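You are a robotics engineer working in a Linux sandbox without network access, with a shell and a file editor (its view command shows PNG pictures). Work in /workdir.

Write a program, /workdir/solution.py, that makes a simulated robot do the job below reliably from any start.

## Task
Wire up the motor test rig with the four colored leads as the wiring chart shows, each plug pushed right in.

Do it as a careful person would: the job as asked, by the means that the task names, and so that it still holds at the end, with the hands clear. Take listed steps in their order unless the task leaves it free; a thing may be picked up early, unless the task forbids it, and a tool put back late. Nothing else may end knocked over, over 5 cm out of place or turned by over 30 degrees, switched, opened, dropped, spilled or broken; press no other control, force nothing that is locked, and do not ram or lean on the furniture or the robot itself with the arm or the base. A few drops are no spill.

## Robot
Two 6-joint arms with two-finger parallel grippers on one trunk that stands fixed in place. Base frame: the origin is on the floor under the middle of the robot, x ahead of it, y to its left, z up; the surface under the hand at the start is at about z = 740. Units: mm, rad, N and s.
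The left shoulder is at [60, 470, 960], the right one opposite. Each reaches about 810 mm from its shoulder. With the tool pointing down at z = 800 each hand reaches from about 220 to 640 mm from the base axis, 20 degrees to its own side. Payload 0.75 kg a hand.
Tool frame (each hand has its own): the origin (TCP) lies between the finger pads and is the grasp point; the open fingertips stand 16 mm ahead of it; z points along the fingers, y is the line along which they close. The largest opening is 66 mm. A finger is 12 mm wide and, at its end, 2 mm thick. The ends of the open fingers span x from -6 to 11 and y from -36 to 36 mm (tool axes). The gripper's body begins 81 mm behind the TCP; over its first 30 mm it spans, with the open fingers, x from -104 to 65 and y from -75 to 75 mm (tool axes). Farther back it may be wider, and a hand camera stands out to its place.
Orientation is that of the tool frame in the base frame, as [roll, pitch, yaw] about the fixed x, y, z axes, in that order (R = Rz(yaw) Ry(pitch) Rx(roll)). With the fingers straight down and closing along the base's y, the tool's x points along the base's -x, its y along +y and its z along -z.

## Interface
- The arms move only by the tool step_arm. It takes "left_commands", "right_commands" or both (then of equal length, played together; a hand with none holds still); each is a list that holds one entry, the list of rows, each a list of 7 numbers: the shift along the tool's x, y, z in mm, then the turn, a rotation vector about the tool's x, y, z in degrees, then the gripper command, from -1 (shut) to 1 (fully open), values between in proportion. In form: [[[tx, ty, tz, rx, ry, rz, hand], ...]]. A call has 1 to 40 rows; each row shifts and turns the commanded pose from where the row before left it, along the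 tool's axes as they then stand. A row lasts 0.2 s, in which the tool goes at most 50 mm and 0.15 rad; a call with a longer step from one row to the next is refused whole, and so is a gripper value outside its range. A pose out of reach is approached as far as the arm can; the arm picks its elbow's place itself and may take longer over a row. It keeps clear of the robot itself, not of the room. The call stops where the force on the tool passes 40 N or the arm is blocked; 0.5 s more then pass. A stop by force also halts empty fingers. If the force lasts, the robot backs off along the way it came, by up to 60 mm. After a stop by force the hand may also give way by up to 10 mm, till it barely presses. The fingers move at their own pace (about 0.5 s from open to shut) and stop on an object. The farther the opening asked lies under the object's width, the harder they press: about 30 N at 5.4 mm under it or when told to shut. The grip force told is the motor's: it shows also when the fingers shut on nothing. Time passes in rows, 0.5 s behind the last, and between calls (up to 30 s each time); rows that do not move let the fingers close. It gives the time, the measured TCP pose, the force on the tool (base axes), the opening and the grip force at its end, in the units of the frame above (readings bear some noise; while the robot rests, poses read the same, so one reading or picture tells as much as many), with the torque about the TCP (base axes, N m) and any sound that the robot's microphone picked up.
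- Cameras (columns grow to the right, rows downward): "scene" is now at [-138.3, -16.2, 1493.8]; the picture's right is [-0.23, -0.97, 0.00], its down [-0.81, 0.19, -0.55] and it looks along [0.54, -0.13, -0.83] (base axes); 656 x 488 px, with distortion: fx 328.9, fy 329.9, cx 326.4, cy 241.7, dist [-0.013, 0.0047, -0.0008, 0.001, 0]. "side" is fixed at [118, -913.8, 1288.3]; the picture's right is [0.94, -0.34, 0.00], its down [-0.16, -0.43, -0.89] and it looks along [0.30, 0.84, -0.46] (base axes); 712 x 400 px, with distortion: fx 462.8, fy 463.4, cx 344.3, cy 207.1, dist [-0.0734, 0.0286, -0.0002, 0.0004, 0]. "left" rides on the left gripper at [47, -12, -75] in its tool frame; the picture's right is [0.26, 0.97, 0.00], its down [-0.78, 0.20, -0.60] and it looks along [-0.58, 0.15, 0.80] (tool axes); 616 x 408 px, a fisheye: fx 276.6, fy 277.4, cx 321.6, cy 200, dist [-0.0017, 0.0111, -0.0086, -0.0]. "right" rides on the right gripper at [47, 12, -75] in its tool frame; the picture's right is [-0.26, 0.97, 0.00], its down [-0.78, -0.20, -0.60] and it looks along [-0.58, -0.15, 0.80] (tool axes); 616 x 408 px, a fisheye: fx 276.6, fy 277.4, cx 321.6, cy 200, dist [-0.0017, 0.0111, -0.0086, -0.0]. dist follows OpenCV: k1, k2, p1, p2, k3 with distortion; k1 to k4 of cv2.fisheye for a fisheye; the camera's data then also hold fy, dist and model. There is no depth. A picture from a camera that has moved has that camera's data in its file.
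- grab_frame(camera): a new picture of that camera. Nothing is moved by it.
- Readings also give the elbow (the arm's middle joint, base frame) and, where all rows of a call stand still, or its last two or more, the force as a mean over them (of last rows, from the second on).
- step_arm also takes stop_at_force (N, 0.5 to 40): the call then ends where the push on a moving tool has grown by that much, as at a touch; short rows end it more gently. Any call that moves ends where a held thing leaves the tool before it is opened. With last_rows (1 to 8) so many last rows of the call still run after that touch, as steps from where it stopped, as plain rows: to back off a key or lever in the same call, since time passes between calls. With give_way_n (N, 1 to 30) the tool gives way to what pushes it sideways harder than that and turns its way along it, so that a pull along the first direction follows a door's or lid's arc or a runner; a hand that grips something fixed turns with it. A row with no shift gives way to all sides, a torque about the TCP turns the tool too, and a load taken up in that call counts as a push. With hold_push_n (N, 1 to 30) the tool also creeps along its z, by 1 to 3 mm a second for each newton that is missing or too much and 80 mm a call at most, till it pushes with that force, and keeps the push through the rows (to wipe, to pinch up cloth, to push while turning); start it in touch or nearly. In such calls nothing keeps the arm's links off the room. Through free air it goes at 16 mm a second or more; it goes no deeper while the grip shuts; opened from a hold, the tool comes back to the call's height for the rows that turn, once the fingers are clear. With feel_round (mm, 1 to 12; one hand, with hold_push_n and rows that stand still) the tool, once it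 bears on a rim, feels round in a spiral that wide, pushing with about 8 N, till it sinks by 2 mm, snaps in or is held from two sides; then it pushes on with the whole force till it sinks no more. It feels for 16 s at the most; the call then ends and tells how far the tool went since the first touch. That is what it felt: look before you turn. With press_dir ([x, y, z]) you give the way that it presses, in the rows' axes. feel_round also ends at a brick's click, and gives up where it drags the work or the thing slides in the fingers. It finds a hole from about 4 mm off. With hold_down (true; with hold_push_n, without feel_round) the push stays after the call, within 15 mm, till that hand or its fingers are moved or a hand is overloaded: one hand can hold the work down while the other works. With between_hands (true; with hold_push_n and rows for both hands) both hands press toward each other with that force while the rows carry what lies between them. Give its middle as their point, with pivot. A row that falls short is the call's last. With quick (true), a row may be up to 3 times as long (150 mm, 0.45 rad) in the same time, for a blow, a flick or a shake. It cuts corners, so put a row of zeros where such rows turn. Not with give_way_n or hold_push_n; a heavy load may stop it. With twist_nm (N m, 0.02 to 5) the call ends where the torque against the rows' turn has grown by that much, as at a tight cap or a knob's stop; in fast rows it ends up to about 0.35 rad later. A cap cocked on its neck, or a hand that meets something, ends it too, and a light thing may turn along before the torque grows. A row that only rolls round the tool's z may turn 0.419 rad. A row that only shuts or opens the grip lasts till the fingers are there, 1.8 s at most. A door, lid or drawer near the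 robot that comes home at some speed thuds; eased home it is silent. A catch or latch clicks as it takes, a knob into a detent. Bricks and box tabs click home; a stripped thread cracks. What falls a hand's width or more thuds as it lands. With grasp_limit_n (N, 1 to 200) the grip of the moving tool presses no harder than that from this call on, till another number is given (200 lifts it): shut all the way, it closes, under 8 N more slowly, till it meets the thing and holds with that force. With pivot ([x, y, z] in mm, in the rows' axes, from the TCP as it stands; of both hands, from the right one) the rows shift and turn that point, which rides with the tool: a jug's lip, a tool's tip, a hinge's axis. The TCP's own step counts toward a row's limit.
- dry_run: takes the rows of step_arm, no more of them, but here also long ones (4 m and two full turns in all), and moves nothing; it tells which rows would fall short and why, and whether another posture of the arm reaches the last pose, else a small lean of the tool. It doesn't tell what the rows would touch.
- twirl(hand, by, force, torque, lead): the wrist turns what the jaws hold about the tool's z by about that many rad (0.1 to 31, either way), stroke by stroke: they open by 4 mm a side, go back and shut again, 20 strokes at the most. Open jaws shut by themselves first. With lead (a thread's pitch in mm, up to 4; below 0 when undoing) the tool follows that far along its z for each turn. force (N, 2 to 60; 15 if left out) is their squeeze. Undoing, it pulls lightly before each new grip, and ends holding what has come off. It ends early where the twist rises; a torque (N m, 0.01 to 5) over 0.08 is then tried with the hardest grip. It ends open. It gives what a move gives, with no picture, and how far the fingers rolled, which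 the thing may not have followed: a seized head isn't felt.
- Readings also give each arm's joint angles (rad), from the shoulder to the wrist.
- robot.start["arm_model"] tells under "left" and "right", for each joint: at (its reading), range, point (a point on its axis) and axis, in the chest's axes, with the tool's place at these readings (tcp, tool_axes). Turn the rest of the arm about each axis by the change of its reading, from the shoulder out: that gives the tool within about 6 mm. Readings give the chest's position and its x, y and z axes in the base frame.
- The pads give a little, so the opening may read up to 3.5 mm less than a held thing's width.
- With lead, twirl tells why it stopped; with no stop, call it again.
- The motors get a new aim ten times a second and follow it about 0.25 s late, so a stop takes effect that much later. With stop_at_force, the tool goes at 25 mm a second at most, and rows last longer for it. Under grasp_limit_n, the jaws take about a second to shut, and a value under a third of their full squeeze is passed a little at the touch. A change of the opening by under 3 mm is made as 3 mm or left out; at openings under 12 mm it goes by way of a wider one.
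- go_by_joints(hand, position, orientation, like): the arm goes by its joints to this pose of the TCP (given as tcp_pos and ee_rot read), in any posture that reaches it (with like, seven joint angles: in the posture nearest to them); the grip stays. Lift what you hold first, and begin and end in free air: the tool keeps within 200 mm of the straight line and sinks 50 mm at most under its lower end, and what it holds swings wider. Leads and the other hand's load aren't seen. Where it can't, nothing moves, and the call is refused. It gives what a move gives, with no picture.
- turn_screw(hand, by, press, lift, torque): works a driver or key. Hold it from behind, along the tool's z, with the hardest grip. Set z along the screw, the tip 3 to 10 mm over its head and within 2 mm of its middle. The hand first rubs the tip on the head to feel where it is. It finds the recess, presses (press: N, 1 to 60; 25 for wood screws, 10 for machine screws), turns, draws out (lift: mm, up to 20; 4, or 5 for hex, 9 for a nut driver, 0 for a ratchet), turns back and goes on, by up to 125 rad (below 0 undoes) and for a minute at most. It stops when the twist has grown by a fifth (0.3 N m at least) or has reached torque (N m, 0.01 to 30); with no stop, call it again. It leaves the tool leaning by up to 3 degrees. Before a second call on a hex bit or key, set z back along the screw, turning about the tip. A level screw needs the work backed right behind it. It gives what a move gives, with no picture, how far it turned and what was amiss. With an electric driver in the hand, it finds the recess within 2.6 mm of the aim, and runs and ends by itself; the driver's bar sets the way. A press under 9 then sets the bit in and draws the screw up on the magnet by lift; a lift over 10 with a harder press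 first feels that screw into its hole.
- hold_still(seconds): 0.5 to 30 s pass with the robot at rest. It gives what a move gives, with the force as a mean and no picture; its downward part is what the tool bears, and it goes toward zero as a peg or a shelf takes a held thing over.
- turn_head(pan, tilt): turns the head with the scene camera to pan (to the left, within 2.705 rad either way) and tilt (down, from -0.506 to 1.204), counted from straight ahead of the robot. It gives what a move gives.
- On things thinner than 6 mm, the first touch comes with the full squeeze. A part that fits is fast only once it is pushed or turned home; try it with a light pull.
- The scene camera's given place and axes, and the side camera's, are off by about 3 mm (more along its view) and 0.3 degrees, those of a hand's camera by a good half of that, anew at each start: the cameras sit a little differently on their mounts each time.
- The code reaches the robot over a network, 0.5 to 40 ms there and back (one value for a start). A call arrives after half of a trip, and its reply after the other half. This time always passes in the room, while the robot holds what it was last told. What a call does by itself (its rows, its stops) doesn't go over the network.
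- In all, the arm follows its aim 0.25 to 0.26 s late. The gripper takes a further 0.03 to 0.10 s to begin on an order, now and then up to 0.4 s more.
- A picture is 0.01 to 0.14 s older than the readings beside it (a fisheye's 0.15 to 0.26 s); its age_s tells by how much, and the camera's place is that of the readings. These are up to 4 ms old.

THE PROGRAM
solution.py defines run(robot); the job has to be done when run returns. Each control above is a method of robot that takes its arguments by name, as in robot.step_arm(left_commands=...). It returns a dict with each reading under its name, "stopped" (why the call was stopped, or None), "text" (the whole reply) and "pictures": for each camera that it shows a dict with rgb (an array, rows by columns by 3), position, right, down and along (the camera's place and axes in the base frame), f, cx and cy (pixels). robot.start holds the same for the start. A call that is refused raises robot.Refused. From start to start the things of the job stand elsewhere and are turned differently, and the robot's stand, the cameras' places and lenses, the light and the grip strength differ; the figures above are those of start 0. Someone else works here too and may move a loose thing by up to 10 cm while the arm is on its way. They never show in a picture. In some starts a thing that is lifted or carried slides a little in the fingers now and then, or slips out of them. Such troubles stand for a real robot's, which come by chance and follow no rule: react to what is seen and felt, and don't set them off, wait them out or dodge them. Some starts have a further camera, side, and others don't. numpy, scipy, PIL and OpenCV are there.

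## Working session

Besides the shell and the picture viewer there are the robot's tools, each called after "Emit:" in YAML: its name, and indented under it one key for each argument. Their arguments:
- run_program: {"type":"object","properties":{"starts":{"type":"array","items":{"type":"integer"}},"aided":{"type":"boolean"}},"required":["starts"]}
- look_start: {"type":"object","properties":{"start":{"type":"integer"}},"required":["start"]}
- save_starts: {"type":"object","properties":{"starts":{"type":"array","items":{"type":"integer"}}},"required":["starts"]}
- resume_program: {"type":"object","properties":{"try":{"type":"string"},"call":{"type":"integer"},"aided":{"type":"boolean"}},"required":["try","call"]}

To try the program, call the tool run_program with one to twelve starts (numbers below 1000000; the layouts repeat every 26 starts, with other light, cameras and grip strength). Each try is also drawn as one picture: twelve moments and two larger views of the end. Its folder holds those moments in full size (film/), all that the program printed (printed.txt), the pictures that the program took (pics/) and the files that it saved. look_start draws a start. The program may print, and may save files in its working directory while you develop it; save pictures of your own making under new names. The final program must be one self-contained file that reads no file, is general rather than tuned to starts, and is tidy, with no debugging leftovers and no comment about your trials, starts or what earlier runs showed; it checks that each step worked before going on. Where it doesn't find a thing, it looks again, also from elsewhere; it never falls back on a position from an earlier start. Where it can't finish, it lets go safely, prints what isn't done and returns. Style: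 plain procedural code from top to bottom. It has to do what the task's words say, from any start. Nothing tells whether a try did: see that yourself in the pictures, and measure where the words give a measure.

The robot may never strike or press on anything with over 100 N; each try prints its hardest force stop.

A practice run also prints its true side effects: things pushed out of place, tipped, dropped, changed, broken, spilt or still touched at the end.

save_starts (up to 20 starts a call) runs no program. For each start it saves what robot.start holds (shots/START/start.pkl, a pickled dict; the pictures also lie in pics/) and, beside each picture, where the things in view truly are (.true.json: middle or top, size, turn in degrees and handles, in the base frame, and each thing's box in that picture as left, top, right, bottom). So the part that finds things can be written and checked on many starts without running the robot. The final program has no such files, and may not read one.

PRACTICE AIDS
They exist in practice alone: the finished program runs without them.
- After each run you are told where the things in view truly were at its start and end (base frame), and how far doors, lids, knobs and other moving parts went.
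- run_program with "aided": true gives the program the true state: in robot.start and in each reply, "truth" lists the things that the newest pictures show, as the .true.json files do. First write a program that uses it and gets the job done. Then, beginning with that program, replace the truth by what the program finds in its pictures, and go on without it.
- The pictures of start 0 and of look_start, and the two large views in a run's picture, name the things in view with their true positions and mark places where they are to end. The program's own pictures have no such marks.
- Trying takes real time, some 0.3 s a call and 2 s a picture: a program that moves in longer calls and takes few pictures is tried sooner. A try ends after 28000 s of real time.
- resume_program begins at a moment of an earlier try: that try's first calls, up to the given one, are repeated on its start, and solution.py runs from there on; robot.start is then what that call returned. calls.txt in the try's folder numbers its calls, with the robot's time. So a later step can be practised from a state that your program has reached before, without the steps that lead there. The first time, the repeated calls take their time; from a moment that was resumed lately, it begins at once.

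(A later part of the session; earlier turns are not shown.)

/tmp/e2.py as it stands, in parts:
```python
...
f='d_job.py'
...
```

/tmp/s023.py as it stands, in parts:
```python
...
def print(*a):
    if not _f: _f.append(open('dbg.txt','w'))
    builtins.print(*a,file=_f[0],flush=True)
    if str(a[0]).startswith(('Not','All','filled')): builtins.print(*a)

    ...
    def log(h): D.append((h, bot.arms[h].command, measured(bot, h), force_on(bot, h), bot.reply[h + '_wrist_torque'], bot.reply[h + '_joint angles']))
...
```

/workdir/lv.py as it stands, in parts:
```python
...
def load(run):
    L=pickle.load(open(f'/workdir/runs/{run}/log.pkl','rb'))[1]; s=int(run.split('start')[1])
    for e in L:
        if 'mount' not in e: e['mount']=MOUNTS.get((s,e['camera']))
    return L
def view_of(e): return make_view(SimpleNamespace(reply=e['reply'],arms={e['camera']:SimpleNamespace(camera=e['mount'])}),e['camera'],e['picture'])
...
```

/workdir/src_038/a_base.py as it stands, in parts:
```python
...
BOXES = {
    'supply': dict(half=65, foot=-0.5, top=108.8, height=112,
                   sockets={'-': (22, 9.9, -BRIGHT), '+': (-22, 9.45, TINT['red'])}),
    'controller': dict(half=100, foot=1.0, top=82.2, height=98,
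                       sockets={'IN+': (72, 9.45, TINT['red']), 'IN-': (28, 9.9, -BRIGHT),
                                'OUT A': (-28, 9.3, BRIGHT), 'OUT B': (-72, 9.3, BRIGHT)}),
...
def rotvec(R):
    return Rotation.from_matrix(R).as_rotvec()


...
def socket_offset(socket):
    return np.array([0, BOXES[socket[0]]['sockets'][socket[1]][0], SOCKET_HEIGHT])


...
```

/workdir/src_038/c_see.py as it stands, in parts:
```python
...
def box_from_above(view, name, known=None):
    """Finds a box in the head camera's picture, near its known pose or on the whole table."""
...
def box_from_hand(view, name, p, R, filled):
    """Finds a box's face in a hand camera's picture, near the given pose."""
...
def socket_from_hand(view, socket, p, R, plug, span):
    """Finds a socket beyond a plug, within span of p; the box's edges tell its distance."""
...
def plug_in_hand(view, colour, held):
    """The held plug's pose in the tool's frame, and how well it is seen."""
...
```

Emit:
run_program:
  starts: [28,31,34,36,37,39,40,42,43,44,46,48]
  aided: true

```text
start 28: the program ran to its end; ended at 975 s after 730 calls; force stops 0; side effects: none; picture: runs/038_start28/film.png
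truly, at the start (base frame, mm): red lead middle [267.0, 127.0, 743.0]; red plug middle [383.0, 112.0, 745.0], turned -120.0 degrees; red plug middle [338.0, 34.0, 745.0], turned -120.0 degrees; black lead middle [359.0, -347.0, 743.0]; black plug middle [430.0, -253.0, 745.0], turned -59.0 degrees; black plug middle [476.0, -331.0, 745.0], turned -59.0 degrees; yellow lead middle [304.0, 310.0, 743.0]; yellow plug middle [420.0, 297.0, 745.0], turned -119.0 degrees; yellow plug middle [377.0, 219.0, 745.0], turned -119.0 degrees; blue lead middle [314.0, -152.0, 743.0]; blue plug middle [401.0, -72.0, 745.0], turned -70.0 degrees; blue plug middle [431.0, -157.0, 745.0], turned -70.0 degrees; speed controller middle [532.0, -7.0, 789.0], turned -91.0 degrees; motor stand middle [568.0, -216.0, 806.0], turned -103.0 degrees; bench supply middle [569.0, 204.0, 796.0], turned -67.0 degrees
truly, at the end (base frame, mm): red lead middle [382.0, 111.0, 763.0]; red plug middle [511.0, 157.0, 780.0], turned -67.0 degrees; red plug middle [457.0, 63.0, 780.0], turned -90.0 degrees; black lead middle [378.0, 108.0, 763.0]; black plug middle [457.0, 19.0, 780.0], turned 90.0 degrees; black plug middle [494.0, 197.0, 780.0], turned 113.0 degrees; yellow lead middle [377.0, -134.0, 763.0]; yellow plug middle [489.0, -220.0, 780.0], turned 77.0 degrees; yellow plug middle [457.0, -37.0, 780.0], turned 88.0 degrees; blue lead middle [372.0, -132.0, 766.0]; blue plug middle [456.0, -81.0, 780.0], turned -90.0 degrees; blue plug middle [499.0, -178.0, 780.0], turned -103.0 degrees; rover controller middle [289.0, 503.0, 749.0], turned -98.0 degrees; distance sensor middle [418.0, 475.0, 763.0], turned -90.0 degrees; red thumb nut middle [434.0, -608.0, 837.0], turned -90.0 degrees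; lithium cell middle [424.0, 532.0, 755.0], turned -90.0 degrees
truly, parts that move: motor pinion turns from 0 (shut) to 360 (open) degrees: 0 at the start, 0 to 0 on the way, 0 at the end
All eight plugs are home.

start 31: the program ran to its end; ended at 1082 s after 805 calls; force stops 0; side effects: none; picture: runs/038_start31/film.png
truly, at the start (base frame, mm): red lead middle [250.0, 49.0, 743.0]; red plug middle [356.0, 100.0, 745.0], turned -87.0 degrees; red plug middle [361.0, 10.0, 745.0], turned -87.0 degrees; black lead middle [267.0, -264.0, 743.0]; black plug middle [335.0, -169.0, 745.0], turned -59.0 degrees; black plug middle [383.0, -245.0, 745.0], turned -58.0 degrees; yellow lead middle [257.0, 212.0, 743.0]; yellow plug middle [357.0, 274.0, 745.0], turned -81.0 degrees; yellow plug middle [371.0, 185.0, 745.0], turned -81.0 degrees; blue lead middle [295.0, -176.0, 744.0]; blue plug middle [379.0, -94.0, 745.0], turned -68.0 degrees; blue plug middle [412.0, -178.0, 745.0], turned -68.0 degrees; speed controller middle [525.0, -15.0, 789.0], turned -97.0 degrees; motor stand middle [557.0, -219.0, 806.0], turned -104.0 degrees; bench supply middle [530.0, 197.0, 796.0], turned -95.0 degrees
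truly, at the end (base frame, mm): red lead middle [356.0, 132.0, 761.0]; red plug middle [455.0, 182.0, 780.0], turned -95.0 degrees; red plug middle [465.0, 65.0, 780.0], turned -97.0 degrees; black lead middle [365.0, 132.0, 768.0]; black plug middle [460.0, 21.0, 780.0], turned 83.0 degrees; black plug middle [461.0, 226.0, 780.0], turned 85.0 degrees; yellow lead middle [369.0, -128.0, 765.0]; yellow plug middle [478.0, -227.0, 780.0], turned 78.0 degrees; yellow plug middle [454.0, -35.0, 780.0], turned 83.0 degrees; blue lead middle [365.0, -130.0, 760.0]; blue plug middle [449.0, -78.0, 780.0], turned -97.0 degrees; blue plug middle [487.0, -184.0, 780.0], turned -102.0 degrees; rover controller middle [289.0, 503.0, 749.0], turned -98.0 degrees; distance sensor middle [418.0, 475.0, 763.0], turned -90.0 degrees; lithium cell middle [424.0, 532.0, 755.0], turned -90.0 degrees; gear motor middle [288.0, 598.0, 751.0], turned -175.0 degrees
truly, parts that move: motor pinion turns from 0 (shut) to 360 (open) degrees: 0 at the start, 0 to 0 on the way, 0 at the end
All eight plugs are home.

start 34: the program ran to its end; ended at 1218 s after 961 calls; force stops 0; side effects: none; picture: runs/038_start34/film.png
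truly, at the start (base frame, mm): red lead middle [295.0, 116.0, 743.0]; red plug middle [403.0, 162.0, 745.0], turned -90.0 degrees; red plug middle [403.0, 72.0, 745.0], turned -90.0 degrees; black lead middle [245.0, -268.0, 743.0]; black plug middle [340.0, -199.0, 745.0], turned -76.0 degrees; black plug middle [361.0, -287.0, 745.0], turned -76.0 degrees; yellow lead middle [270.0, 314.0, 743.0]; yellow plug middle [387.0, 307.0, 745.0], turned -116.0 degrees; yellow plug middle [348.0, 226.0, 745.0], turned -116.0 degrees; blue lead middle [314.0, 7.0, 743.0]; blue plug middle [431.0, 0.0, 745.0], turned -116.0 degrees; blue plug middle [392.0, -81.0, 745.0], turned -116.0 degrees; motor stand middle [518.0, -183.0, 806.0], turned -89.0 degrees; bench supply middle [549.0, 206.0, 796.0], turned -87.0 degrees; speed controller middle [548.0, 13.0, 789.0], turned -89.0 degrees
truly, at the end (base frame, mm): red lead middle [369.0, 134.0, 761.0]; red plug middle [479.0, 183.0, 780.0], turned -88.0 degrees; red plug middle [471.0, 85.0, 780.0], turned -89.0 degrees; black lead middle [376.0, 131.0, 765.0]; black plug middle [477.0, 227.0, 780.0], turned -88.0 degrees; black plug middle [472.0, 41.0, 780.0], turned -90.0 degrees; yellow lead middle [361.0, -109.0, 764.0]; yellow plug middle [473.0, -15.0, 780.0], turned -89.0 degrees; yellow plug middle [443.0, -206.0, 780.0], turned -90.0 degrees; blue lead middle [357.0, -105.0, 764.0]; blue plug middle [473.0, -59.0, 780.0], turned -89.0 degrees; blue plug middle [441.0, -162.0, 780.0], turned -89.0 degrees; rover controller middle [289.0, 503.0, 749.0], turned -98.0 degrees; distance sensor middle [418.0, 475.0, 763.0], turned -90.0 degrees; lithium cell middle [424.0, 532.0, 755.0], turned -90.0 degrees;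 gear motor middle [288.0, 598.0, 751.0], turned -175.0 degrees
truly, parts that move: motor pinion turns from 0 (shut) to 360 (open) degrees: 0 at the start, 0 to 0 on the way, 0 at the end
All eight plugs are home.

start 36: the program ran to its end; ended at 969 s after 703 calls; force stops 0; side effects: none; picture: runs/038_start36/film.png
truly, at the start (base frame, mm): red lead middle [263.0, 84.0, 743.0]; red plug middle [359.0, 153.0, 745.0], turned -77.0 degrees; red plug middle [379.0, 65.0, 745.0], turned -77.0 degrees; black lead middle [340.0, -237.0, 743.0]; black plug middle [448.0, -191.0, 745.0], turned -89.0 degrees; black plug middle [449.0, -281.0, 745.0], turned -89.0 degrees; yellow lead middle [276.0, 278.0, 743.0]; yellow plug middle [392.0, 293.0, 745.0], turned -105.0 degrees; yellow plug middle [369.0, 206.0, 745.0], turned -105.0 degrees; blue lead middle [275.0, -94.0, 743.0]; blue plug middle [356.0, -9.0, 745.0], turned -66.0 degrees; blue plug middle [392.0, -91.0, 745.0], turned -66.0 degrees; motor stand middle [576.0, -158.0, 806.0], turned -92.0 degrees; speed controller middle [555.0, 38.0, 789.0], turned -91.0 degrees; bench supply middle [544.0, 238.0, 796.0], turned -90.0 degrees
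truly, at the end (base frame, mm): red lead middle [376.0, 158.0, 765.0]; red plug middle [475.0, 213.0, 780.0], turned -89.0 degrees; red plug middle [483.0, 113.0, 780.0], turned -92.0 degrees; black lead middle [378.0, 162.0, 764.0]; black plug middle [480.0, 69.0, 780.0], turned 88.0 degrees; black plug middle [472.0, 257.0, 780.0], turned 91.0 degrees; yellow lead middle [396.0, -93.0, 766.0]; yellow plug middle [502.0, -186.0, 780.0], turned 92.0 degrees; yellow plug middle [479.0, 13.0, 780.0], turned 88.0 degrees; blue lead middle [386.0, -93.0, 760.0]; blue plug middle [478.0, -31.0, 780.0], turned -92.0 degrees; blue plug middle [501.0, -142.0, 780.0], turned -88.0 degrees; red thumb nut middle [434.0, -558.0, 837.0], turned -90.0 degrees; distance sensor middle [418.0, 525.0, 763.0], turned -90.0 degrees; rover controller middle [289.0, 553.0, 749.0], turned -98.0 degrees; motor pinion middle [434.0, -588.0, 781.0], turned to 0.0 degrees (shut 0.0, open 360.0)
truly, parts that move: motor pinion turns from 0 (shut) to 360 (open) degrees: 0 at the start, 0 to 0 on the way, 0 at the end
All eight plugs are home.

start 37: the program ran to its end; ended at 1360 s after 1160 calls; force stops 0; side effects: none; picture: runs/038_start37/film.png
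truly, at the start (base frame, mm): red lead middle [310.0, 31.0, 744.0]; red plug middle [408.0, 102.0, 745.0], turned -77.0 degrees; red plug middle [422.0, 15.0, 745.0], turned -75.0 degrees; black lead middle [264.0, -278.0, 743.0]; black plug middle [363.0, -215.0, 745.0], turned -80.0 degrees; black plug middle [379.0, -304.0, 745.0], turned -80.0 degrees; yellow lead middle [322.0, 274.0, 743.0]; yellow plug middle [432.0, 315.0, 745.0], turned -93.0 degrees; yellow plug middle [429.0, 225.0, 745.0], turned -92.0 degrees; blue lead middle [304.0, -58.0, 744.0]; blue plug middle [422.0, -50.0, 745.0], turned -107.0 degrees; blue plug middle [391.0, -135.0, 745.0], turned -110.0 degrees; motor stand middle [559.0, -222.0, 806.0], turned -108.0 degrees; speed controller middle [565.0, -5.0, 789.0], turned -91.0 degrees; bench supply middle [562.0, 202.0, 796.0], turned -80.0 degrees
truly, at the end (base frame, mm): red lead middle [411.0, 69.0, 766.0]; red plug middle [495.0, 168.0, 780.0], turned -80.0 degrees; red plug middle [490.0, 69.0, 780.0], turned -91.0 degrees; black lead middle [365.0, 94.0, 753.0]; black plug middle [433.0, 219.0, 745.0], turned -59.0 degrees; black plug middle [488.0, 25.0, 780.0], turned -92.0 degrees; yellow lead middle [386.0, -113.0, 761.0]; yellow plug middle [488.0, -31.0, 780.0], turned -91.0 degrees; yellow plug middle [480.0, -216.0, 780.0], turned -109.0 degrees; blue lead middle [408.0, -72.0, 762.0]; blue plug middle [487.0, -75.0, 780.0], turned -92.0 degrees; blue plug middle [494.0, -175.0, 780.0], turned -110.0 degrees; rover controller middle [289.0, 503.0, 749.0], turned -98.0 degrees; distance sensor middle [418.0, 475.0, 763.0], turned -90.0 degrees; red thumb nut middle [434.0, -608.0, 837.0], turned -90.0 degrees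; lithium cell middle [424.0, 532.0, 755.0], turned -90.0 degrees
truly, parts that move: motor pinion turns from 0 (shut) to 360 (open) degrees: 0 at the start, 0 to 0 on the way, 0 at the end
Not done: supply -

start 39: the program ran to its end; ended at 909 s after 784 calls; force stops 0; side effects: none; picture: runs/038_start39/film.png
truly, at the start (base frame, mm): red lead middle [242.0, -18.0, 744.0]; red plug middle [329.0, 53.0, 745.0], turned -70.0 degrees; red plug middle [359.0, -12.0, 745.0], turned -67.0 degrees; black lead middle [262.0, -164.0, 743.0]; black plug middle [370.0, -119.0, 745.0], turned -90.0 degrees; black plug middle [370.0, -209.0, 745.0], turned -90.0 degrees; yellow lead middle [293.0, 205.0, 743.0]; yellow plug middle [403.0, 247.0, 745.0], turned -92.0 degrees; yellow plug middle [400.0, 157.0, 745.0], turned -92.0 degrees; blue lead middle [278.0, -24.0, 743.0]; blue plug middle [394.0, 8.0, 745.0], turned -97.0 degrees; blue plug middle [376.0, -84.0, 745.0], turned -96.0 degrees; bench supply middle [526.0, 162.0, 796.0], turned -85.0 degrees; speed controller middle [536.0, -42.0, 789.0], turned -83.0 degrees; distance sensor middle [418.0, 425.0, 763.0], turned -90.0 degrees; motor stand middle [548.0, -251.0, 806.0], turned -108.0 degrees
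truly, at the end (base frame, mm): red lead middle [350.0, 74.0, 761.0]; red plug middle [458.0, 133.0, 780.0], turned -84.0 degrees; red plug middle [451.0, 21.0, 780.0], turned -83.0 degrees; black lead middle [262.0, -165.0, 743.0]; black plug middle [370.0, -118.0, 745.0], turned -89.0 degrees; black plug middle [370.0, -209.0, 745.0], turned -87.0 degrees; yellow lead middle [293.0, 205.0, 743.0]; yellow plug middle [403.0, 247.0, 745.0], turned -92.0 degrees; yellow plug middle [400.0, 157.0, 745.0], turned -92.0 degrees; blue lead middle [357.0, -152.0, 757.0]; blue plug middle [415.0, -75.0, 746.0], turned -82.0 degrees; blue plug middle [495.0, -204.0, 780.0], turned -112.0 degrees; rover controller middle [289.0, 453.0, 749.0], turned -98.0 degrees; distance sensor middle [418.0, 425.0, 763.0], turned -90.0 degrees; gear motor middle [288.0, 548.0, 751.0], turned -175.0 degrees; lithium cell middle [424.0, 482.0, 755.0], turned -90.0 degrees
truly, parts that move: motor pinion turns from 0 (shut) to 360 (open) degrees: 0 at the start, 0 to 0 on the way, 0 at the end
Not done: supply -, controller IN-, controller OUT A, controller OUT B, motor M2

start 40: the program ran to its end; ended at 917 s after 691 calls; force stops 0; side effects: none; picture: runs/038_start40/film.png
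truly, at the start (base frame, mm): red lead middle [309.0, 55.0, 743.0]; red plug middle [420.0, 92.0, 745.0], turned -94.0 degrees; red plug middle [414.0, 3.0, 745.0], turned -94.0 degrees; black lead middle [383.0, -300.0, 743.0]; black plug middle [478.0, -231.0, 745.0], turned -77.0 degrees; black plug middle [499.0, -319.0, 745.0], turned -77.0 degrees; yellow lead middle [315.0, 192.0, 743.0]; yellow plug middle [418.0, 249.0, 745.0], turned -84.0 degrees; yellow plug middle [428.0, 160.0, 745.0], turned -84.0 degrees; blue lead middle [303.0, -108.0, 743.0]; blue plug middle [396.0, -37.0, 745.0], turned -75.0 degrees; blue plug middle [419.0, -124.0, 745.0], turned -75.0 degrees; bench supply middle [601.0, 195.0, 796.0], turned -101.0 degrees; motor stand middle [598.0, -197.0, 806.0], turned -90.0 degrees; speed controller middle [572.0, 2.0, 789.0], turned -89.0 degrees; distance sensor middle [468.0, 475.0, 763.0], turned -90.0 degrees
truly, at the end (base frame, mm): red lead middle [410.0, 149.0, 760.0]; red plug middle [526.0, 189.0, 780.0], turned -102.0 degrees; red plug middle [495.0, 74.0, 780.0], turned -90.0 degrees; black lead middle [427.0, 149.0, 767.0]; black plug middle [496.0, 30.0, 780.0], turned 21.0 degrees; black plug middle [535.0, 232.0, 780.0], turned 79.0 degrees; yellow lead middle [411.0, -127.0, 765.0]; yellow plug middle [520.0, -218.0, 780.0], turned 90.0 degrees; yellow plug middle [495.0, -26.0, 780.0], turned 90.0 degrees; blue lead middle [403.0, -127.0, 760.0]; blue plug middle [496.0, -70.0, 780.0], turned -90.0 degrees; blue plug middle [520.0, -175.0, 780.0], turned -90.0 degrees; rover controller middle [339.0, 503.0, 749.0], turned -98.0 degrees; distance sensor middle [468.0, 475.0, 763.0], turned -90.0 degrees; gear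 motor middle [338.0, 598.0, 751.0], turned -175.0 degrees; lithium cell middle [474.0, 532.0, 755.0], turned -90.0 degrees
All eight plugs are home.

start 42: the program ran to its end; ended at 832 s after 600 calls; force stops 0; side effects: none; picture: runs/038_start42/film.png
truly, at the start (base frame, mm): red lead middle [352.0, 105.0, 743.0]; red plug middle [469.0, 120.0, 745.0], turned -105.0 degrees; red plug middle [445.0, 33.0, 745.0], turned -105.0 degrees; black lead middle [318.0, -153.0, 743.0]; black plug middle [407.0, -77.0, 745.0], turned -72.0 degrees; black plug middle [435.0, -162.0, 745.0], turned -72.0 degrees; yellow lead middle [314.0, 225.0, 743.0]; yellow plug middle [396.0, 309.0, 745.0], turned -67.0 degrees; yellow plug middle [431.0, 226.0, 745.0], turned -67.0 degrees; blue lead middle [340.0, -92.0, 744.0]; blue plug middle [442.0, -34.0, 745.0], turned -83.0 degrees; blue plug middle [453.0, -124.0, 745.0], turned -83.0 degrees; motor stand middle [617.0, -223.0, 806.0], turned -108.0 degrees; speed controller middle [588.0, -3.0, 789.0], turned -92.0 degrees
truly, at the end (base frame, mm): red lead middle [423.0, 132.0, 761.0]; red plug middle [539.0, 186.0, 780.0], turned -79.0 degrees; red plug middle [514.0, 72.0, 780.0], turned -92.0 degrees; black lead middle [280.0, -160.0, 743.0]; black plug middle [408.0, -76.0, 745.0], turned -72.0 degrees; black plug middle [356.0, -230.0, 745.0], turned -86.0 degrees; yellow lead middle [426.0, -121.0, 765.0]; yellow plug middle [511.0, -28.0, 780.0], turned -92.0 degrees; yellow plug middle [536.0, -220.0, 780.0], turned -108.0 degrees; blue lead middle [427.0, -125.0, 761.0]; blue plug middle [509.0, -72.0, 780.0], turned -92.0 degrees; blue plug middle [551.0, -178.0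, 780.0], turned -108.0 degrees; rover controller middle [339.0, 503.0, 749.0], turned -98.0 degrees; distance sensor middle [468.0, 475.0, 763.0], turned -90.0 degrees; gear motor middle [338.0, 598.0, 751.0], turned -175.0 degrees; lithium cell middle [474.0, 532.0, 755.0], turned -90.0 degrees
truly, parts that move: motor pinion turns from 0 (shut) to 360 (open) degrees: 0 at the start, 0 to 0 on the way, 0 at the end
Not done: supply -, controller IN-

start 43: the program ran to its end; ended at 978 s after 729 calls; force stops 0; side effects: none; picture: runs/038_start43/film.png
truly, at the start (base frame, mm): red lead middle [309.0, 68.0, 743.0]; red plug middle [427.0, 63.0, 745.0], turned -115.0 degrees; red plug middle [388.0, -19.0, 745.0], turned -115.0 degrees; black lead middle [313.0, -182.0, 744.0]; black plug middle [427.0, -118.0, 745.0], turned -75.0 degrees; black plug middle [412.0, -221.0, 745.0], turned -81.0 degrees; yellow lead middle [281.0, 186.0, 743.0]; yellow plug middle [365.0, 268.0, 745.0], turned -68.0 degrees; yellow plug middle [399.0, 185.0, 745.0], turned -68.0 degrees; blue lead middle [346.0, -102.0, 743.0]; blue plug middle [460.0, -86.0, 745.0], turned -102.0 degrees; blue plug middle [441.0, -174.0, 745.0], turned -106.0 degrees; motor stand middle [557.0, -250.0, 806.0], turned -91.0 degrees; bench supply middle [566.0, 141.0, 796.0], turned -88.0 degrees; speed controller middle [577.0, -57.0, 789.0], turned -89.0 degrees; red thumb nut middle [434.0, -658.0, 837.0], turned -90.0 degrees
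truly, at the end (base frame, mm): red lead middle [391.0, 64.0, 761.0]; red plug middle [494.0, 117.0, 780.0], turned -89.0 degrees; red plug middle [499.0, 14.0, 780.0], turned -89.0 degrees; black lead middle [240.0, -77.0, 744.0]; black plug middle [378.0, -136.0, 746.0], turned 79.0 degrees; black plug middle [261.0, 64.0, 748.0], turned 165.0 degrees; yellow lead middle [392.0, -176.0, 765.0]; yellow plug middle [501.0, -86.0, 780.0], turned -89.0 degrees; yellow plug middle [481.0, -271.0, 780.0], turned -91.0 degrees; blue lead middle [391.0, -162.0, 761.0]; blue plug middle [501.0, -130.0, 780.0], turned -89.0 degrees; blue plug middle [481.0, -227.0, 780.0], turned -91.0 degrees; rover controller middle [289.0, 453.0, 749.0], turned -98.0 degrees; distance sensor middle [418.0, 425.0, 763.0], turned -90.0 degrees; gear motor middle [288.0, 548.0, 751.0], turned -175.0 degrees; lithium cell middle [424.0, 482.0, 755.0], turned -90.0 degrees
truly, parts that move: motor pinion turns from 0 (shut) to 360 (open) degrees: 0 at the start, 0 to 0 on the way, 0 at the end
Not done: supply -, controller IN-

start 44: the program ran to its end; ended at 974 s after 730 calls; force stops 0; side effects: none; picture: runs/038_start44/film.png
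truly, at the start (base frame, mm): red lead middle [272.0, 151.0, 744.0]; red plug middle [385.0, 168.0, 745.0], turned -102.0 degrees; red plug middle [372.0, 96.0, 745.0], turned -99.0 degrees; black lead middle [308.0, -201.0, 743.0]; black plug middle [408.0, -139.0, 745.0], turned -81.0 degrees; black plug middle [422.0, -228.0, 745.0], turned -81.0 degrees; yellow lead middle [313.0, 167.0, 743.0]; yellow plug middle [412.0, 229.0, 745.0], turned -82.0 degrees; yellow plug middle [427.0, 140.0, 745.0], turned -81.0 degrees; blue lead middle [307.0, -7.0, 743.0]; blue plug middle [424.0, 7.0, 745.0], turned -106.0 degrees; blue plug middle [399.0, -80.0, 745.0], turned -106.0 degrees; motor stand middle [554.0, -155.0, 806.0], turned -94.0 degrees; speed controller middle [559.0, 54.0, 789.0], turned -83.0 degrees; bench supply middle [557.0, 284.0, 796.0], turned -56.0 degrees; distance sensor middle [418.0, 525.0, 763.0], turned -90.0 degrees
truly, at the end (base frame, mm): red lead middle [394.0, 158.0, 763.0]; red plug middle [510.0, 226.0, 780.0], turned -56.0 degrees; red plug middle [481.0, 121.0, 780.0], turned -85.0 degrees; black lead middle [390.0, 154.0, 760.0]; black plug middle [485.0, 77.0, 780.0], turned 95.0 degrees; black plug middle [485.0, 262.0, 780.0], turned 124.0 degrees; yellow lead middle [388.0, -84.0, 764.0]; yellow plug middle [489.0, 21.0, 780.0], turned -87.0 degrees; yellow plug middle [478.0, -176.0, 780.0], turned -92.0 degrees; blue lead middle [382.0, -75.0, 760.0]; blue plug middle [493.0, -22.0, 780.0], turned -85.0 degrees; blue plug middle [479.0, -132.0, 780.0], turned -92.0 degrees; red thumb nut middle [434.0, -558.0, 837.0], turned -90.0 degrees; distance sensor middle [418.0, 525.0, 763.0], turned -90.0 degrees; rover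 controller middle [289.0, 553.0, 749.0], turned -98.0 degrees; motor pinion middle [434.0, -588.0, 781.0], turned to 0.0 degrees (shut 0.0, open 360.0)
truly, parts that move: motor pinion turns from 0 (shut) to 360 (open) degrees: 0 at the start, 0 to 0 on the way, 0 at the end
All eight plugs are home.

start 46: the program ran to its end; ended at 1195 s after 923 calls; force stops 0; side effects: none; picture: runs/038_start46/film.png
truly, at the start (base frame, mm): red lead middle [247.0, 17.0, 744.0]; red plug middle [364.0, 12.0, 745.0], turned -116.0 degrees; red plug middle [326.0, -70.0, 746.0], turned -115.0 degrees; black lead middle [252.0, -218.0, 743.0]; black plug middle [368.0, -200.0, 745.0], turned -104.0 degrees; black plug middle [347.0, -287.0, 745.0], turned -104.0 degrees; yellow lead middle [301.0, 190.0, 743.0]; yellow plug middle [403.0, 248.0, 745.0], turned -83.0 degrees; yellow plug middle [414.0, 159.0, 745.0], turned -83.0 degrees; blue lead middle [285.0, -77.0, 743.0]; blue plug middle [401.0, -54.0, 745.0], turned -101.0 degrees; blue plug middle [383.0, -143.0, 745.0], turned -101.0 degrees; motor stand middle [555.0, -202.0, 806.0], turned -89.0 degrees; bench supply middle [562.0, 213.0, 796.0], turned -84.0 degrees; speed controller middle [552.0, 8.0, 789.0], turned -91.0 degrees; distance sensor middle [418.0, 475.0, 763.0], turned -90.0 degrees
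truly, at the end (base frame, mm): red lead middle [381.0, 134.0, 759.0]; red plug middle [494.0, 186.0, 780.0], turned -85.0 degrees; red plug middle [476.0, 78.0, 780.0], turned -90.0 degrees; black lead middle [386.0, 134.0, 766.0]; black plug middle [477.0, 34.0, 780.0], turned 91.0 degrees; black plug middle [490.0, 230.0, 780.0], turned 95.0 degrees; yellow lead middle [384.0, -128.0, 766.0]; yellow plug middle [479.0, -227.0, 780.0], turned 92.0 degrees; yellow plug middle [477.0, -22.0, 780.0], turned 91.0 degrees; blue lead middle [374.0, -123.0, 760.0]; blue plug middle [477.0, -66.0, 780.0], turned -90.0 degrees; blue plug middle [477.0, -183.0, 780.0], turned -88.0 degrees; rover controller middle [289.0, 503.0, 749.0], turned -98.0 degrees; distance sensor middle [418.0, 475.0, 763.0], turned -90.0 degrees; lithium cell middle [424.0, 532.0, 755.0], turned -90.0 degrees; gear motor middle [288.0, 598.0, 751.0], turned -175.0 degrees
truly, parts that move: motor pinion turns from 0 (shut) to 360 (open) degrees: 0 at the start, 0 to 0 on the way, 0 at the end
All eight plugs are home.

start 48: the program ran to its end; ended at 901 s after 663 calls; force stops 0; side effects: none; picture: runs/038_start48/film.png
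truly, at the start (base frame, mm): red lead middle [283.0, 61.0, 743.0]; red plug middle [394.0, 98.0, 745.0], turned -94.0 degrees; red plug middle [388.0, 8.0, 745.0], turned -94.0 degrees; black lead middle [302.0, -264.0, 744.0]; black plug middle [416.0, -236.0, 746.0], turned -99.0 degrees; black plug middle [402.0, -326.0, 745.0], turned -99.0 degrees; yellow lead middle [291.0, 255.0, 743.0]; yellow plug middle [389.0, 321.0, 745.0], turned -78.0 degrees; yellow plug middle [407.0, 233.0, 745.0], turned -78.0 degrees; blue lead middle [344.0, -182.0, 743.0]; blue plug middle [428.0, -100.0, 745.0], turned -69.0 degrees; blue plug middle [461.0, -184.0, 745.0], turned -68.0 degrees; speed controller middle [549.0, 2.0, 789.0], turned -90.0 degrees; motor stand middle [583.0, -218.0, 806.0], turned -101.0 degrees; bench supply middle [537.0, 213.0, 796.0], turned -87.0 degrees; distance sensor middle [418.0, 475.0, 763.0], turned -90.0 degrees
truly, at the end (base frame, mm): red lead middle [365.0, 134.0, 761.0]; red plug middle [466.0, 194.0, 780.0], turned -89.0 degrees; red plug middle [472.0, 74.0, 780.0], turned -90.0 degrees; black lead middle [374.0, 134.0, 768.0]; black plug middle [472.0, 29.0, 780.0], turned 91.0 degrees; black plug middle [465.0, 238.0, 780.0], turned 91.0 degrees; yellow lead middle [397.0, -138.0, 765.0]; yellow plug middle [473.0, -27.0, 780.0], turned -81.0 degrees; yellow plug middle [505.0, -232.0, 780.0], turned -98.0 degrees; blue lead middle [389.0, -134.0, 760.0]; blue plug middle [473.0, -71.0, 780.0], turned -90.0 degrees; blue plug middle [511.0, -188.0, 780.0], turned -98.0 degrees; rover controller middle [289.0, 503.0, 749.0], turned -98.0 degrees; distance sensor middle [418.0, 475.0, 763.0], turned -90.0 degrees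; red thumb nut middle [434.0, -608.0, 837.0], turned -90.0 degrees; lithium cell middle [424.0, 532.0, 755.0], turned -90.0 degrees
truly, parts that move: motor pinion turns from 0 (shut) to 360 (open) degrees: 0 at the start, 0 to 0 on the way, 0 at the end
All eight plugs are home.
```

```bash
cd /workdir; cat sh.py; for s in 28 31 34 36 37 39 40 42 43 44 46 48; do echo -n "$s: "; grep -E '^(RESULT|== (inspect|final))' runs/038_start$s/dbg.txt | sed 's/RESULT //' | tr '\n' ';'; echo; done
```

```text
"condensed log: python sh.py RUN S [t0 t1]"
import sys,re
L=open(f'runs/{sys.argv[1]}_start{sys.argv[2]}/dbg.txt').read().split('\n'); t0,t1=(map(float,sys.argv[3:5]) if len(sys.argv)>4 else (0,1e9)); on=t0==0
for l in L:
    if l.startswith('=='):
        m=re.search(r' (\d+)( \[|$)',l)
        if m: on=t0<=int(m[1])<=t1
    if on and not l.startswith(('     push','   kind','mount','   chart')) and 'heard: snap' not in l:
        l=re.sub(r'array|np.float64','',l); l=re.sub(r' +',' ',l).replace('[ ','[').replace(' ]',']')
        if l.startswith(' in'): l=re.sub(r'(-?[\d.]+:-?\d+ )+(-?[\d.]+:-?\d+ )',r'\2',l)
        print(l[:190])
28: in OUT B;in M1;in IN+;in +;relay;in M2;in OUT A;relay;in -;not taken;not taken;tug True;in IN-;== final 942;
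31: in +;in IN+;in OUT B;in M1;not taken;relay;in -;in IN-;relay;not taken;not taken;tug True;relay;in M2;in OUT A;== final 1047;
34: in IN+;not in False;in +;in M1;in OUT B;relay;not taken;not taken;relay;not taken;in OUT A;in M2;relay;not taken;not taken;relay;not taken;in IN-;in -;== final 1184;
36: in M1;in OUT B;not in True;in +;in IN+;not taken;relay;in M2;in OUT A;relay;in -;in IN-;== final 937;
37: in OUT B;in M1;relay;in IN+;in +;relay;in M2;in OUT A;relay;not taken;not taken;relay;in IN-;relay;not in True;not in True;not in True;not in True;not in True;not taken;
39: in +;not taken;not taken;tug True;in IN+;in M1;tug True;tug True;not in True;not in True;not in True;not in True;not in True;not in True;
40: in OUT B;in M1;in +;in IN+;relay;in M2;in OUT A;relay;in -;in IN-;== final 885;
42: in +;in IN+;in OUT B;in M1;no approach;no approach;no approach;relay;in M2;in OUT A;not taken;not taken;tug True;no approach;no approach;not taken;
43: in +;in IN+;in M1;in OUT B;no approach;no approach;tug True;relay;not taken;not taken;tug True;not taken;relay;in M2;in OUT A;not taken;not taken;not taken;
44: in OUT B;in M1;in IN+;in +;tug True;no approach;no approach;tug True;in M2;in OUT A;relay;in -;in IN-;== final 940;
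46: in OUT B;in M1;in +;in IN+;relay;in M2;in OUT A;not taken;relay;not taken;not taken;not taken;no approach;tug True;not in True;not in True;in -;in IN-;== final 1159;
48: in M1;in OUT B;in +;in IN+;relay;in M2;in OUT A;relay;in -;in IN-;== final 865;
```

```bash
cd /workdir; python sh.py 038 37 560 1400 | cut -c1-170 | head -150
```

```text
== yellow 575 [(([300., -34.]), 100, 1.12)]
 plan right [300. -34. 745.5] 100 tilt 0.45 False ('controller', 'OUT A') 0 2.6
 table yellow ['[294.7 -38. 740.2] 101 m2.99 s0.96']
 table yellow ['[294.1 -33.4 740.6] 101 m3.10 s0.98']
 table yellow ['[294.1 -31.8 741.] 102 m2.95 s0.80']
 down [-0.1 0.9 2.3] 0.5 [-1. -0.1 6.6] 2.8
 grip 9.9 33.1 [-0.3 1.2 1.] [-2.8 -3.9 2.5]
 box OUT A [2.5 -4.5 2.3] [-1.8 -2.4 1.2] 0.85
 socket moved [1.6 6.9 1.5] 0.9 tip [-28.5 0.4 32.4] 0.89 at [-74.5 8.5 -4.]
 socket moved [-3.3 -1.3 -0.4] 0.88 tip [-28.8 0.2 32.6] 0.92 at [-17.7 4.6 0.5]
 socket moved [-0.2 -0.2 -0.1] 1.0 tip [-29.1 0.1 32.7] 0.92 at [-7.9 0.4 0.]
 in [0. 0.] [-2.1 -0. 0.5] 3.5:-7 [3.5 0. -1.] T [4.9 -0.2 0.] y0 p2 box[565 -5]-2
 down [3.2 -2.2 22.2] 13.5 [3.1 -1.6 9.3] 5
 hold 3.7 60 [3.3 -1.8 21.3] [-0.8 0.4 27.9] 0.9
 box OUT A [2.5 -3.7 1.9] [-1.2 -2.7 2.] 0.91
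 check OUT A gap 0.1 1.0
RESULT in OUT A
== black 679 [(([360., -214.]), 10, 1.25), (([374., -302.]), 10, 1.22)]
 plan right [360. -214. 745.5] 10 tilt 0.25 False ('supply', '-') (([266. , 72. , 745.5]), 30) 4.2
 table black ['[362.5 -218.9 744.8] 12 m2.89 s1.00', '[383.6 -308.6 743.9] 12 m2.39 s0.91']
 table black ['[360.6 -216.6 744.7] 12 m3.12 s1.00']
 table black ['[360.2 -216.1 744.9] 18 m2.63 s0.52']
 down [-0.5 0.2 -0.4] -2.0 [-0.7 0. 8.2] 2.5
 grip 9.9 33.1 [-0.6 -0.7 -0.4] [-0.2 0.4 1.8]
RESULT relay
 down [-0.1 -0.2 0.4] -3.0 [-4.5 -12.3 10.3] 1.8
== black 722 [(([266., 74.]), 30, 1.16), (([312., -174.]), -30, 1.16)]
 plan left [266. 74. 745.5] 30 tilt 0.45 False ('supply', '-') 0 0.5
 table black ['[239.7 76.6 733.8] 38 m2.42 s1.00']
 plan left [239.7 76.6 745.5] 38 tilt 0.45 False ('supply', '-') 0 0.5
 table black ['[237.6 76.9 732.6] 38 m2.88 s0.96']
 table black ['[243.1 79.6 731.] 38 m2.52 s1.00', '[240. 77.4 733.4] -142 m1.73 s0.72']
 table black ['[244.8 81. 729.4] 38 m2.59 s1.00', '[243.5 79.5 732.2] -143 m1.83 s0.74']
 down [-34.3 -24.5 84.7] -9.5 [0.1 1.1 1.1] 1.7
 grip 0.0 25.8 [-0.3 -2.5 8.9] [-1.3 7.5 0.5]
RESULT not taken
== black 761 [(([266., 74.]), 30, 1.16), (([312., -174.]), -30, 1.14)]
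 plan left [266. 74. 745.5] 30 tilt 0.45 False ('supply', '-') 0 0.5
 table black ['[234.9 73.3 738.] 38 m2.64 s0.89']
 plan left [234.9 73.3 745.5] 38 tilt 0.45 False ('supply', '-') 0 0.5
 table black ['[232.6 73.7 735.1] 38 m2.52 s0.89']
 table black ['[238.6 76.7 734.2] 38 m2.30 s0.85', '[238.9 76.9 735.8] -144 m1.52 s0.76']
 table black ['[239. 77. 733.5] 38 m2.36 s0.89', '[236.8 75.4 735.6] -141 m1.56 s0.72']
 down [-39.1 -28.3 91.3] -9.5 [-0.3 1.6 0.8] 1.0
 grip 0.0 25.7 [-1. -1.2 2.1] [-1.1 7.7 0.4]
RESULT not taken
== black 800 [(([266., 74.]), 30, 1.16), (([312., -174.]), -30, 1.14)]
 plan right [312. -174. 745.5] -30 tilt 0.25 False ('supply', '-') (([314. , 24. , 745.5]), 0) 6.2
 table black ['[316.7 -177.7 748.5] -32 m2.81 s1.00']
 table black ['[314.5 -175.8 747.1] -32 m3.04 s1.00']
 table black ['[313.8 -175. 746.8] -32 m3.07 s0.96']
 down [2.2 3.6 -0.9] -4.5 [1. 1. 13.9] 2.7
 grip 9.9 33.2 [-0.1 0.3 0.4] [3.3 5.1 -0.7]
RESULT relay
 down [0.3 -0.6 2.2] -0.5 [-4.5 -10.3 7.5] 2.2
== black 840 [(([314., 30.]), 30, 1.24), (([266., 76.]), 30, 1.13)]
 plan left [314. 30. 745.5] 30 tilt 0.45 False ('controller', 'IN-') 0 2.3
 table black ['[289.2 28.4 730.9] 30 m2.79 s1.00', '[239.8 73.2 732.9] 24 m2.46 s1.00']
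 table black ['[302.4 37.7 729.] 31 m2.89 s0.96']
 table black ['[306.8 38.8 731.9] 31 m2.81 s0.84']
 down [-0.2 -0.5 6.6] 3.0 [-4.8 10.2 8.6] 1.9
 grip 9.9 33.3 [0.5 -1.6 3.7] [2.3 -6. -0.9]
 box IN- [-17.1 -6.3 -9.] [-4.6 3.5 2.5] 0.84
 socket moved [13.8 19.7 -5.6] 0.9 tip [-29.4 -0.4 37.8] 0.73 at [-82. -33.5 1.]
 socket moved [-7. 5. 7.8] 0.21 tip [-29.4 -0.4 37.8] 0.7 at [-22.1 -3. -0.1]
 socket moved [-0.1 2.4 1.5] 0.97 tip [-29.7 -0.5 37.6] 0.6 at [-69.4 -21.2 -3.8]
 socket moved [0.6 -4.4 6.6] 1.0 tip [-29.7 -0.5 37.6] 0.76 at [-21.8 2. -7.4]
 socket moved [-0.1 -2.2 1.] 1.0 tip [-29.7 -0.5 37.6] 0.7 at [-7.4 1.9 -0.5]
 in [0. 0.] [-4.3 0. 0.9] -0.9:-9 [-0.9 -1.1 0.4] T [1.5 1.4 -0.5] y0 p1 box[566 -5]-1
 down [0.4 0.5 3.2] 1.0 [-2.6 -1.6 1.3] -1.8
 hold 2.2 61 [-1. -0.1 -0.] [5.1 2.3 24.9] 0.75
 box IN- [-15.3 -4.5 -8.8] [-4.5 3.2 2.7] 0.93
 check IN- gap 1.2 0.85
RESULT in IN-
== black 959 [(([276., 104.]), 100, 1.18)]
 plan left [276. 104. 745.5] 100 tilt 0.45 False ('supply', '-') 0 3.5
 table black ['[251.7 94.3 737.6] 100 m2.77 s1.00']
 plan right [251.7 94.3 745.5] 100 tilt 0.25 False ('supply', '-') (([338. , 48. , 745.5]), 30) 4.2
 table black ['[277.7 98.7 743.2] 101 m2.46 s1.00']
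 plan right [277.7 98.7 745.5] 101 tilt 0.4 False ('supply', '-') (([338. , 24. , 745.5]), 0) 4.4
 table black ['[274.1 99.4 740.5] 101 m2.93 s1.00']
 table black ['[273.2 101.4 741.2] 102 m3.03 s1.00']
 table black ['[272.7 102.4 741.8] 102 m2.90 s0.96']
 down [-0.3 -0.1 1.6] -2.0 [-4. -11. 7.5] 2.4
 grip 9.9 32.6 [-0.3 0. -0.4] [-3.1 -7. 2.6]
RESULT relay
 down [0.1 1.6 3.2] -0.5 [-1.3 3.7 9.4] 2.1
== black 1012 [(([352., 52.]), 30, 1.1)]
 plan left [352. 52. 745.5] 30 tilt 0.45 False ('supply', '-') 0 0.5
 table black ['[318.6 44.8 742.1] 39 m2.38 s0.85']
 plan left [318.6 44.8 745.5] 39 tilt 0.45 False ('supply', '-') 0 0.5
 table black ['[313.3 41.1 742.4] 38 m2.83 s0.93']
 table black ['[321.1 45.2 741.5] 39 m2.79 s0.80']
 table black ['[326.7 48.4 740.3] 39 m2.91 s0.85']
 down [0.5 -1.5 -2.1] -4.5 [0.2 -4.2 6.7] 1.9
 grip 9.9 33.0 [0.2 -1.1 -0.2] [-2.4 6.9 1.8]
 box - [-18.6 -1.6 -9.4] [-4.5 4.6 4.] 0.86
 socket moved [16.4 16.5 -3.1] 0.32 tip [-38.5 -0. 36.5] 0.63 at [-62. -13.7 -2.]
 socket moved [12.9 -6.1 -5.8] 0.24 tip [-38.8 -0.8 37.5] 0.77 at [-68.9 -14.5 -0.1]
 socket moved [13. -11.8 -6.1] 0.5 tip [-39.2 -0.8 37.9] 0.77 at [-68.9 -18.6 -0.5]
 socket moved [-13.1 -17.4 -6.7] 0.0 tip [-39.6 -0.8 38.3] 0.7 at [-69.4 -7.3 -0.7]
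 socket moved [20.1 -13.1 -5.6] 0.37 tip [-40. -0.8 38.6] 0.73 at [-68.6 -13.3 -0.5]
 socket moved [11.8 -12.6 -5.9] 0.5 tip [-40.6 -0.6 39.1] 0.75 at [-69.1 -13.6 0.6]
 socket moved [12. -13.1 -6.] 0.43 tip [-40.9 -0.6 39.3] 0.7 at [-68.5 -17.6 0.3]
RESULT not in True
 down [1.3 -1.6 -3.7] -5.5 [2.1 -1.6 5.8] 2.2
== black 1082 [(([460., 202.]), 20, 1.12)]
 plan left [460. 202. 745.5] 20 tilt 0.62 False ('supply', '-') 0 6.3
 table black ['[434.2 209. 728.] 19 m2.58 s0.98', '[425.1 202.7 742.3] -163 m1.96 s0.79', '[502.3 240.8 744.1] -133 m1.39 s0.48']
 plan left [434.2 209. 745.5] 19 tilt 0.45 False ('supply', '-') 0 0.5
 table black ['[432.2 201.1 737.6] 20 m2.81 s0.89', '[428.8 199.4 745.4] -163 m2.16 s0.74', '[509.5 232.7 744.3] -149 m1.60 s0.50']
 table black ['[444.1 209.6 733.8] 20 m2.97 s0.96', '[441.4 207.9 737.9] -158 m1.75 s0.55']
 table black ['[449.9 211.3 735.6] 20 m2.94 s0.95']
 down [0.8 -1.7 5.1] 3.0 [0.5 -0.5 6.8] 2.0
 grip 9.9 33.3 [1.8 -0.7 1.1] [-4. 3.1 4.]
 path left -0.08 -0.09 85 0.15
 box - [-18.5 -1.5 -8.7] [-4.9 4.4 3.6] 0.85
 socket moved [19.2 17.4 -3.7] 0.2 tip [-27.9 -1.1 34.8] 0.8 at [-69.4 -13.9 -2.4]
 socket moved [-16. -16.1 -7.2] 0.27 tip [-27.4 -1.2 34.4] 0.78 at [-68.7 -13.8 0.5]
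 socket moved [5.2 -12.3 -7.3] 0.49 tip [-27.2 -1.3 34.] 0.68 at [-70.1 -18.3 -0.1]
 socket moved [-13.4 -15.4 -7.2] 0.07 tip [-26.8 -1.3 33.9] 0.72 at [-68.9 -7.5 1.]
 socket moved [-12.4 -13.3 -7.8] 0.55 tip [-26.6 -1.3 33.7] 0.73 at [-57.3 0.7 7.9]
 socket moved [1.7 -6.9 1.3] 0.59 tip [-26.6 -1.3 33.7] 0.74 at [-23.7 2.4 -1.7]
 socket moved [-3.9 0.4 0.] 0.42 tip [-26.6 -1.3 33.7] 0.67 at [-6.9 0.7 0.3]
RESULT not in True
 down [1.2 -0.3 -1.4] -3.0 [-5.6 3.3 5.5] 2.0
== black 1145 [(([450., 228.]), 30, 1.16)]
 plan left [450. 228. 745.5] 30 tilt 0.45 False ('supply', '-') 0 0.5
 table black ['[424.4 222.5 733.9] 30 m2.69 s1.00', '[419.9 218.9 745.3] -148 m2.02 s0.75']
 plan left [424.4 222.5 745.5] 30 tilt 0.45 False ('supply', '-') 0 0.5
 table black ['[420.8 223.8 734.5] 31 m2.82 s0.87']
 table black ['[432.5 234.1 731.8] 31 m2.92 s0.96']
 table black ['[438.1 236.9 733.9] 31 m2.88 s0.93']
 down [0.5 0.6 5.5] 3.0 [-2.2 0.1 6.5] 2.2
 grip 9.9 32.5 [0.7 0.4 -0.5] [-0.1 -1.2 3.5]
 box - [-18.2 -1. -9.] [-4.8 4.5 4.] 0.84
 socket moved [6.8 14.7 4.] 0.35 tip [-28.8 -0.8 34.6] 0.73 at [-69. -13.1 -5.7]
 socket moved [21.1 -11.1 -5.7] 0.32 tip [-29.2 -0.7 34.7] 0.69 at [-69.6 -13.4 0.5]
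 socket moved [11.3 -11.8 -6.7] 0.46 tip [-29.5 -0.8 34.9] 0.65 at [-68.3 -20. 1.1]
 socket moved [-19.3 -10.1 -7.3] 0.46 tip [-29.4 -0.8 34.9] 0.7 at [-70.6 -9.2 0.8]
 socket moved [-18.9 -15.4 -8.2] 0.48 tip [-29.6 -0.7 35.1] 0.68 at [-69.3 -13.4 0.9]
 socket moved [16.8 -11.6 -6.2] 0.45 tip [-29.5 -0.7 35.2] 0.7 at [-69.6 -13.3 -0.5]
 socket moved [10.8 -11.8 -6.5] 0.42 tip [-30. -0.6 35.3] 0.6 at [-68. -18.1 0.9]
RESULT not in True
 down [1.7 -0.7 -2.3] -5.5 [-0.2 -1. 9.] 2.5
== black 1210 [(([404., 230.]), 40, 1.21)]
 plan left [404. 230. 745.5] 40 tilt 0.45 False ('supply', '-') 0 0.5
 table black ['[378.2 225.4 730.9] 42 m2.67 s1.00']
 plan left [378.2 225.4 745.5] 42 tilt 0.45 False ('supply', '-') 0 0.5
 table black ['[373.6 224.4 733.6] 42 m2.80 s0.89']
```

```bash
cd /workdir; cat > /tmp/r.py <<'E'
from lv import *
import io, contextlib, multiprocessing as mp
def one(f):
    L=load(f[5:-8]); out=[]; prev=None; head=None
    for i,e in enumerate(L):
        t=e['tag']
        if t[0]=='survey':
            head={n:box_from_above(view_of(e),n,t[1].get(n))[:2] for n in BOXES}; prev=None
        if t[0] not in('box','socket'): prev=None; continue
        v=view_of(e); tcp,T=v['tool']
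        if t[0]=='box':
            so=t[1]; foot,Q,s=box_from_hand(v,so[0],*t[2],[]); hole=foot+Q@socket_offset(so); kind=0
        else:
            so=t[2]; h,_=plug_in_hand(v,t[1],t[5]); hole,Q,s=socket_from_hand(v,so,t[3],t[4],(tcp+T@h[0],T@h[1]),t[6]); kind={14:1,6:2,3:3}[t[6]]
        R=head[so[0]][1]
        cur=dict(f=f[5:-8],i=i,kind=kind,s=s,hole=hole,Q=Q,R=R,p=tcp,T=T,hand=e['camera'],so=so)
        if prev and kind==prev['kind']+1 and s>.7 and prev['s']>.7: out.append((prev,cur))
        prev=cur
    return out
with mp.Pool(2) as P: R=sum(P.map(one,sorted(glob.glob('runs/03[58]*/log.pkl'))),[])
pickle.dump(R,open('pairs.pkl','wb')); print(len(R))
E
time python - < /tmp/r.py
cat > /tmp/r2.py <<'E'
from lv import *
R=pickle.load(open('pairs.pkl','rb'))
for kind in (1,2,3):
    X=[];Y=[]
    for a,b in R:
        if b['kind']!=kind: continue
        E=a['Q']@a['R'].T; d=b['p']-a['p']
        X.append(((np.eye(3)-E)@d)@a['R']); Y.append((b['hole']-a['hole'])@a['R'])
    X=np.array(X);Y=np.array(Y); print('kind',kind,len(X))
    for j in range(3):
        k,c=np.polyfit(X[:,j],Y[:,j],1); r=Y[:,j]-k*X[:,j]-c
        print('  axis',j,'gain %.2f const %.2f  sd obs %.2f pred %.2f resid %.2f (k=1: %.2f) max obs %.1f resid %.1f'%(k,c,Y[:,j].std(),X[:,j].std(),r.std(),(Y[:,j]-X[:,j]).std(),abs(Y[:,j]).max(),abs(r).max()))
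w=np.degrees([rotvec(a['R'].T@a['Q']) for a,b in R]); print('rot err sd',w.std(0),'mean',w.mean(0),'max',abs(w).max(0))
E
python - < /tmp/r2.py
```

```text
557
kind 1 166
  axis 0 gain 1.16 const 3.22  sd obs 5.54 pred 3.47 resid 3.79 (k=1: 3.83) max obs 19.7 resid 13.7
  axis 1 gain 1.32 const -0.04  sd obs 7.98 pred 5.58 resid 3.08 (k=1: 3.55) max obs 19.8 resid 12.2
  axis 2 gain 0.63 const -1.10  sd obs 3.07 pred 2.50 resid 2.63 (k=1: 2.79) max obs 10.5 resid 10.1
kind 2 196
  axis 0 gain 1.03 const -1.42  sd obs 2.08 pred 0.85 resid 1.89 (k=1: 1.89) max obs 6.6 resid 7.3
  axis 1 gain 1.13 const 0.31  sd obs 2.76 pred 2.07 resid 1.46 (k=1: 1.49) max obs 7.6 resid 6.7
  axis 2 gain 0.69 const 0.91  sd obs 1.92 pred 2.01 resid 1.33 (k=1: 1.47) max obs 6.9 resid 4.8
kind 3 195
  axis 0 gain 0.69 const -0.45  sd obs 0.88 pred 0.15 resid 0.87 (k=1: 0.87) max obs 4.1 resid 3.8
  axis 1 gain 1.33 const 0.02  sd obs 1.01 pred 0.69 resid 0.42 (k=1: 0.48) max obs 3.7 resid 1.3
  axis 2 gain 0.66 const 0.28  sd obs 0.64 pred 0.51 resid 0.55 (k=1: 0.57) max obs 2.8 resid 2.8
rot err sd [1.9 2.  2.5] mean [-0.3 -0.5 -0.1] max [5.4 5.3 6.3]
real	3m27.500s
user	6m1.513s
sys	0m25.130s
```

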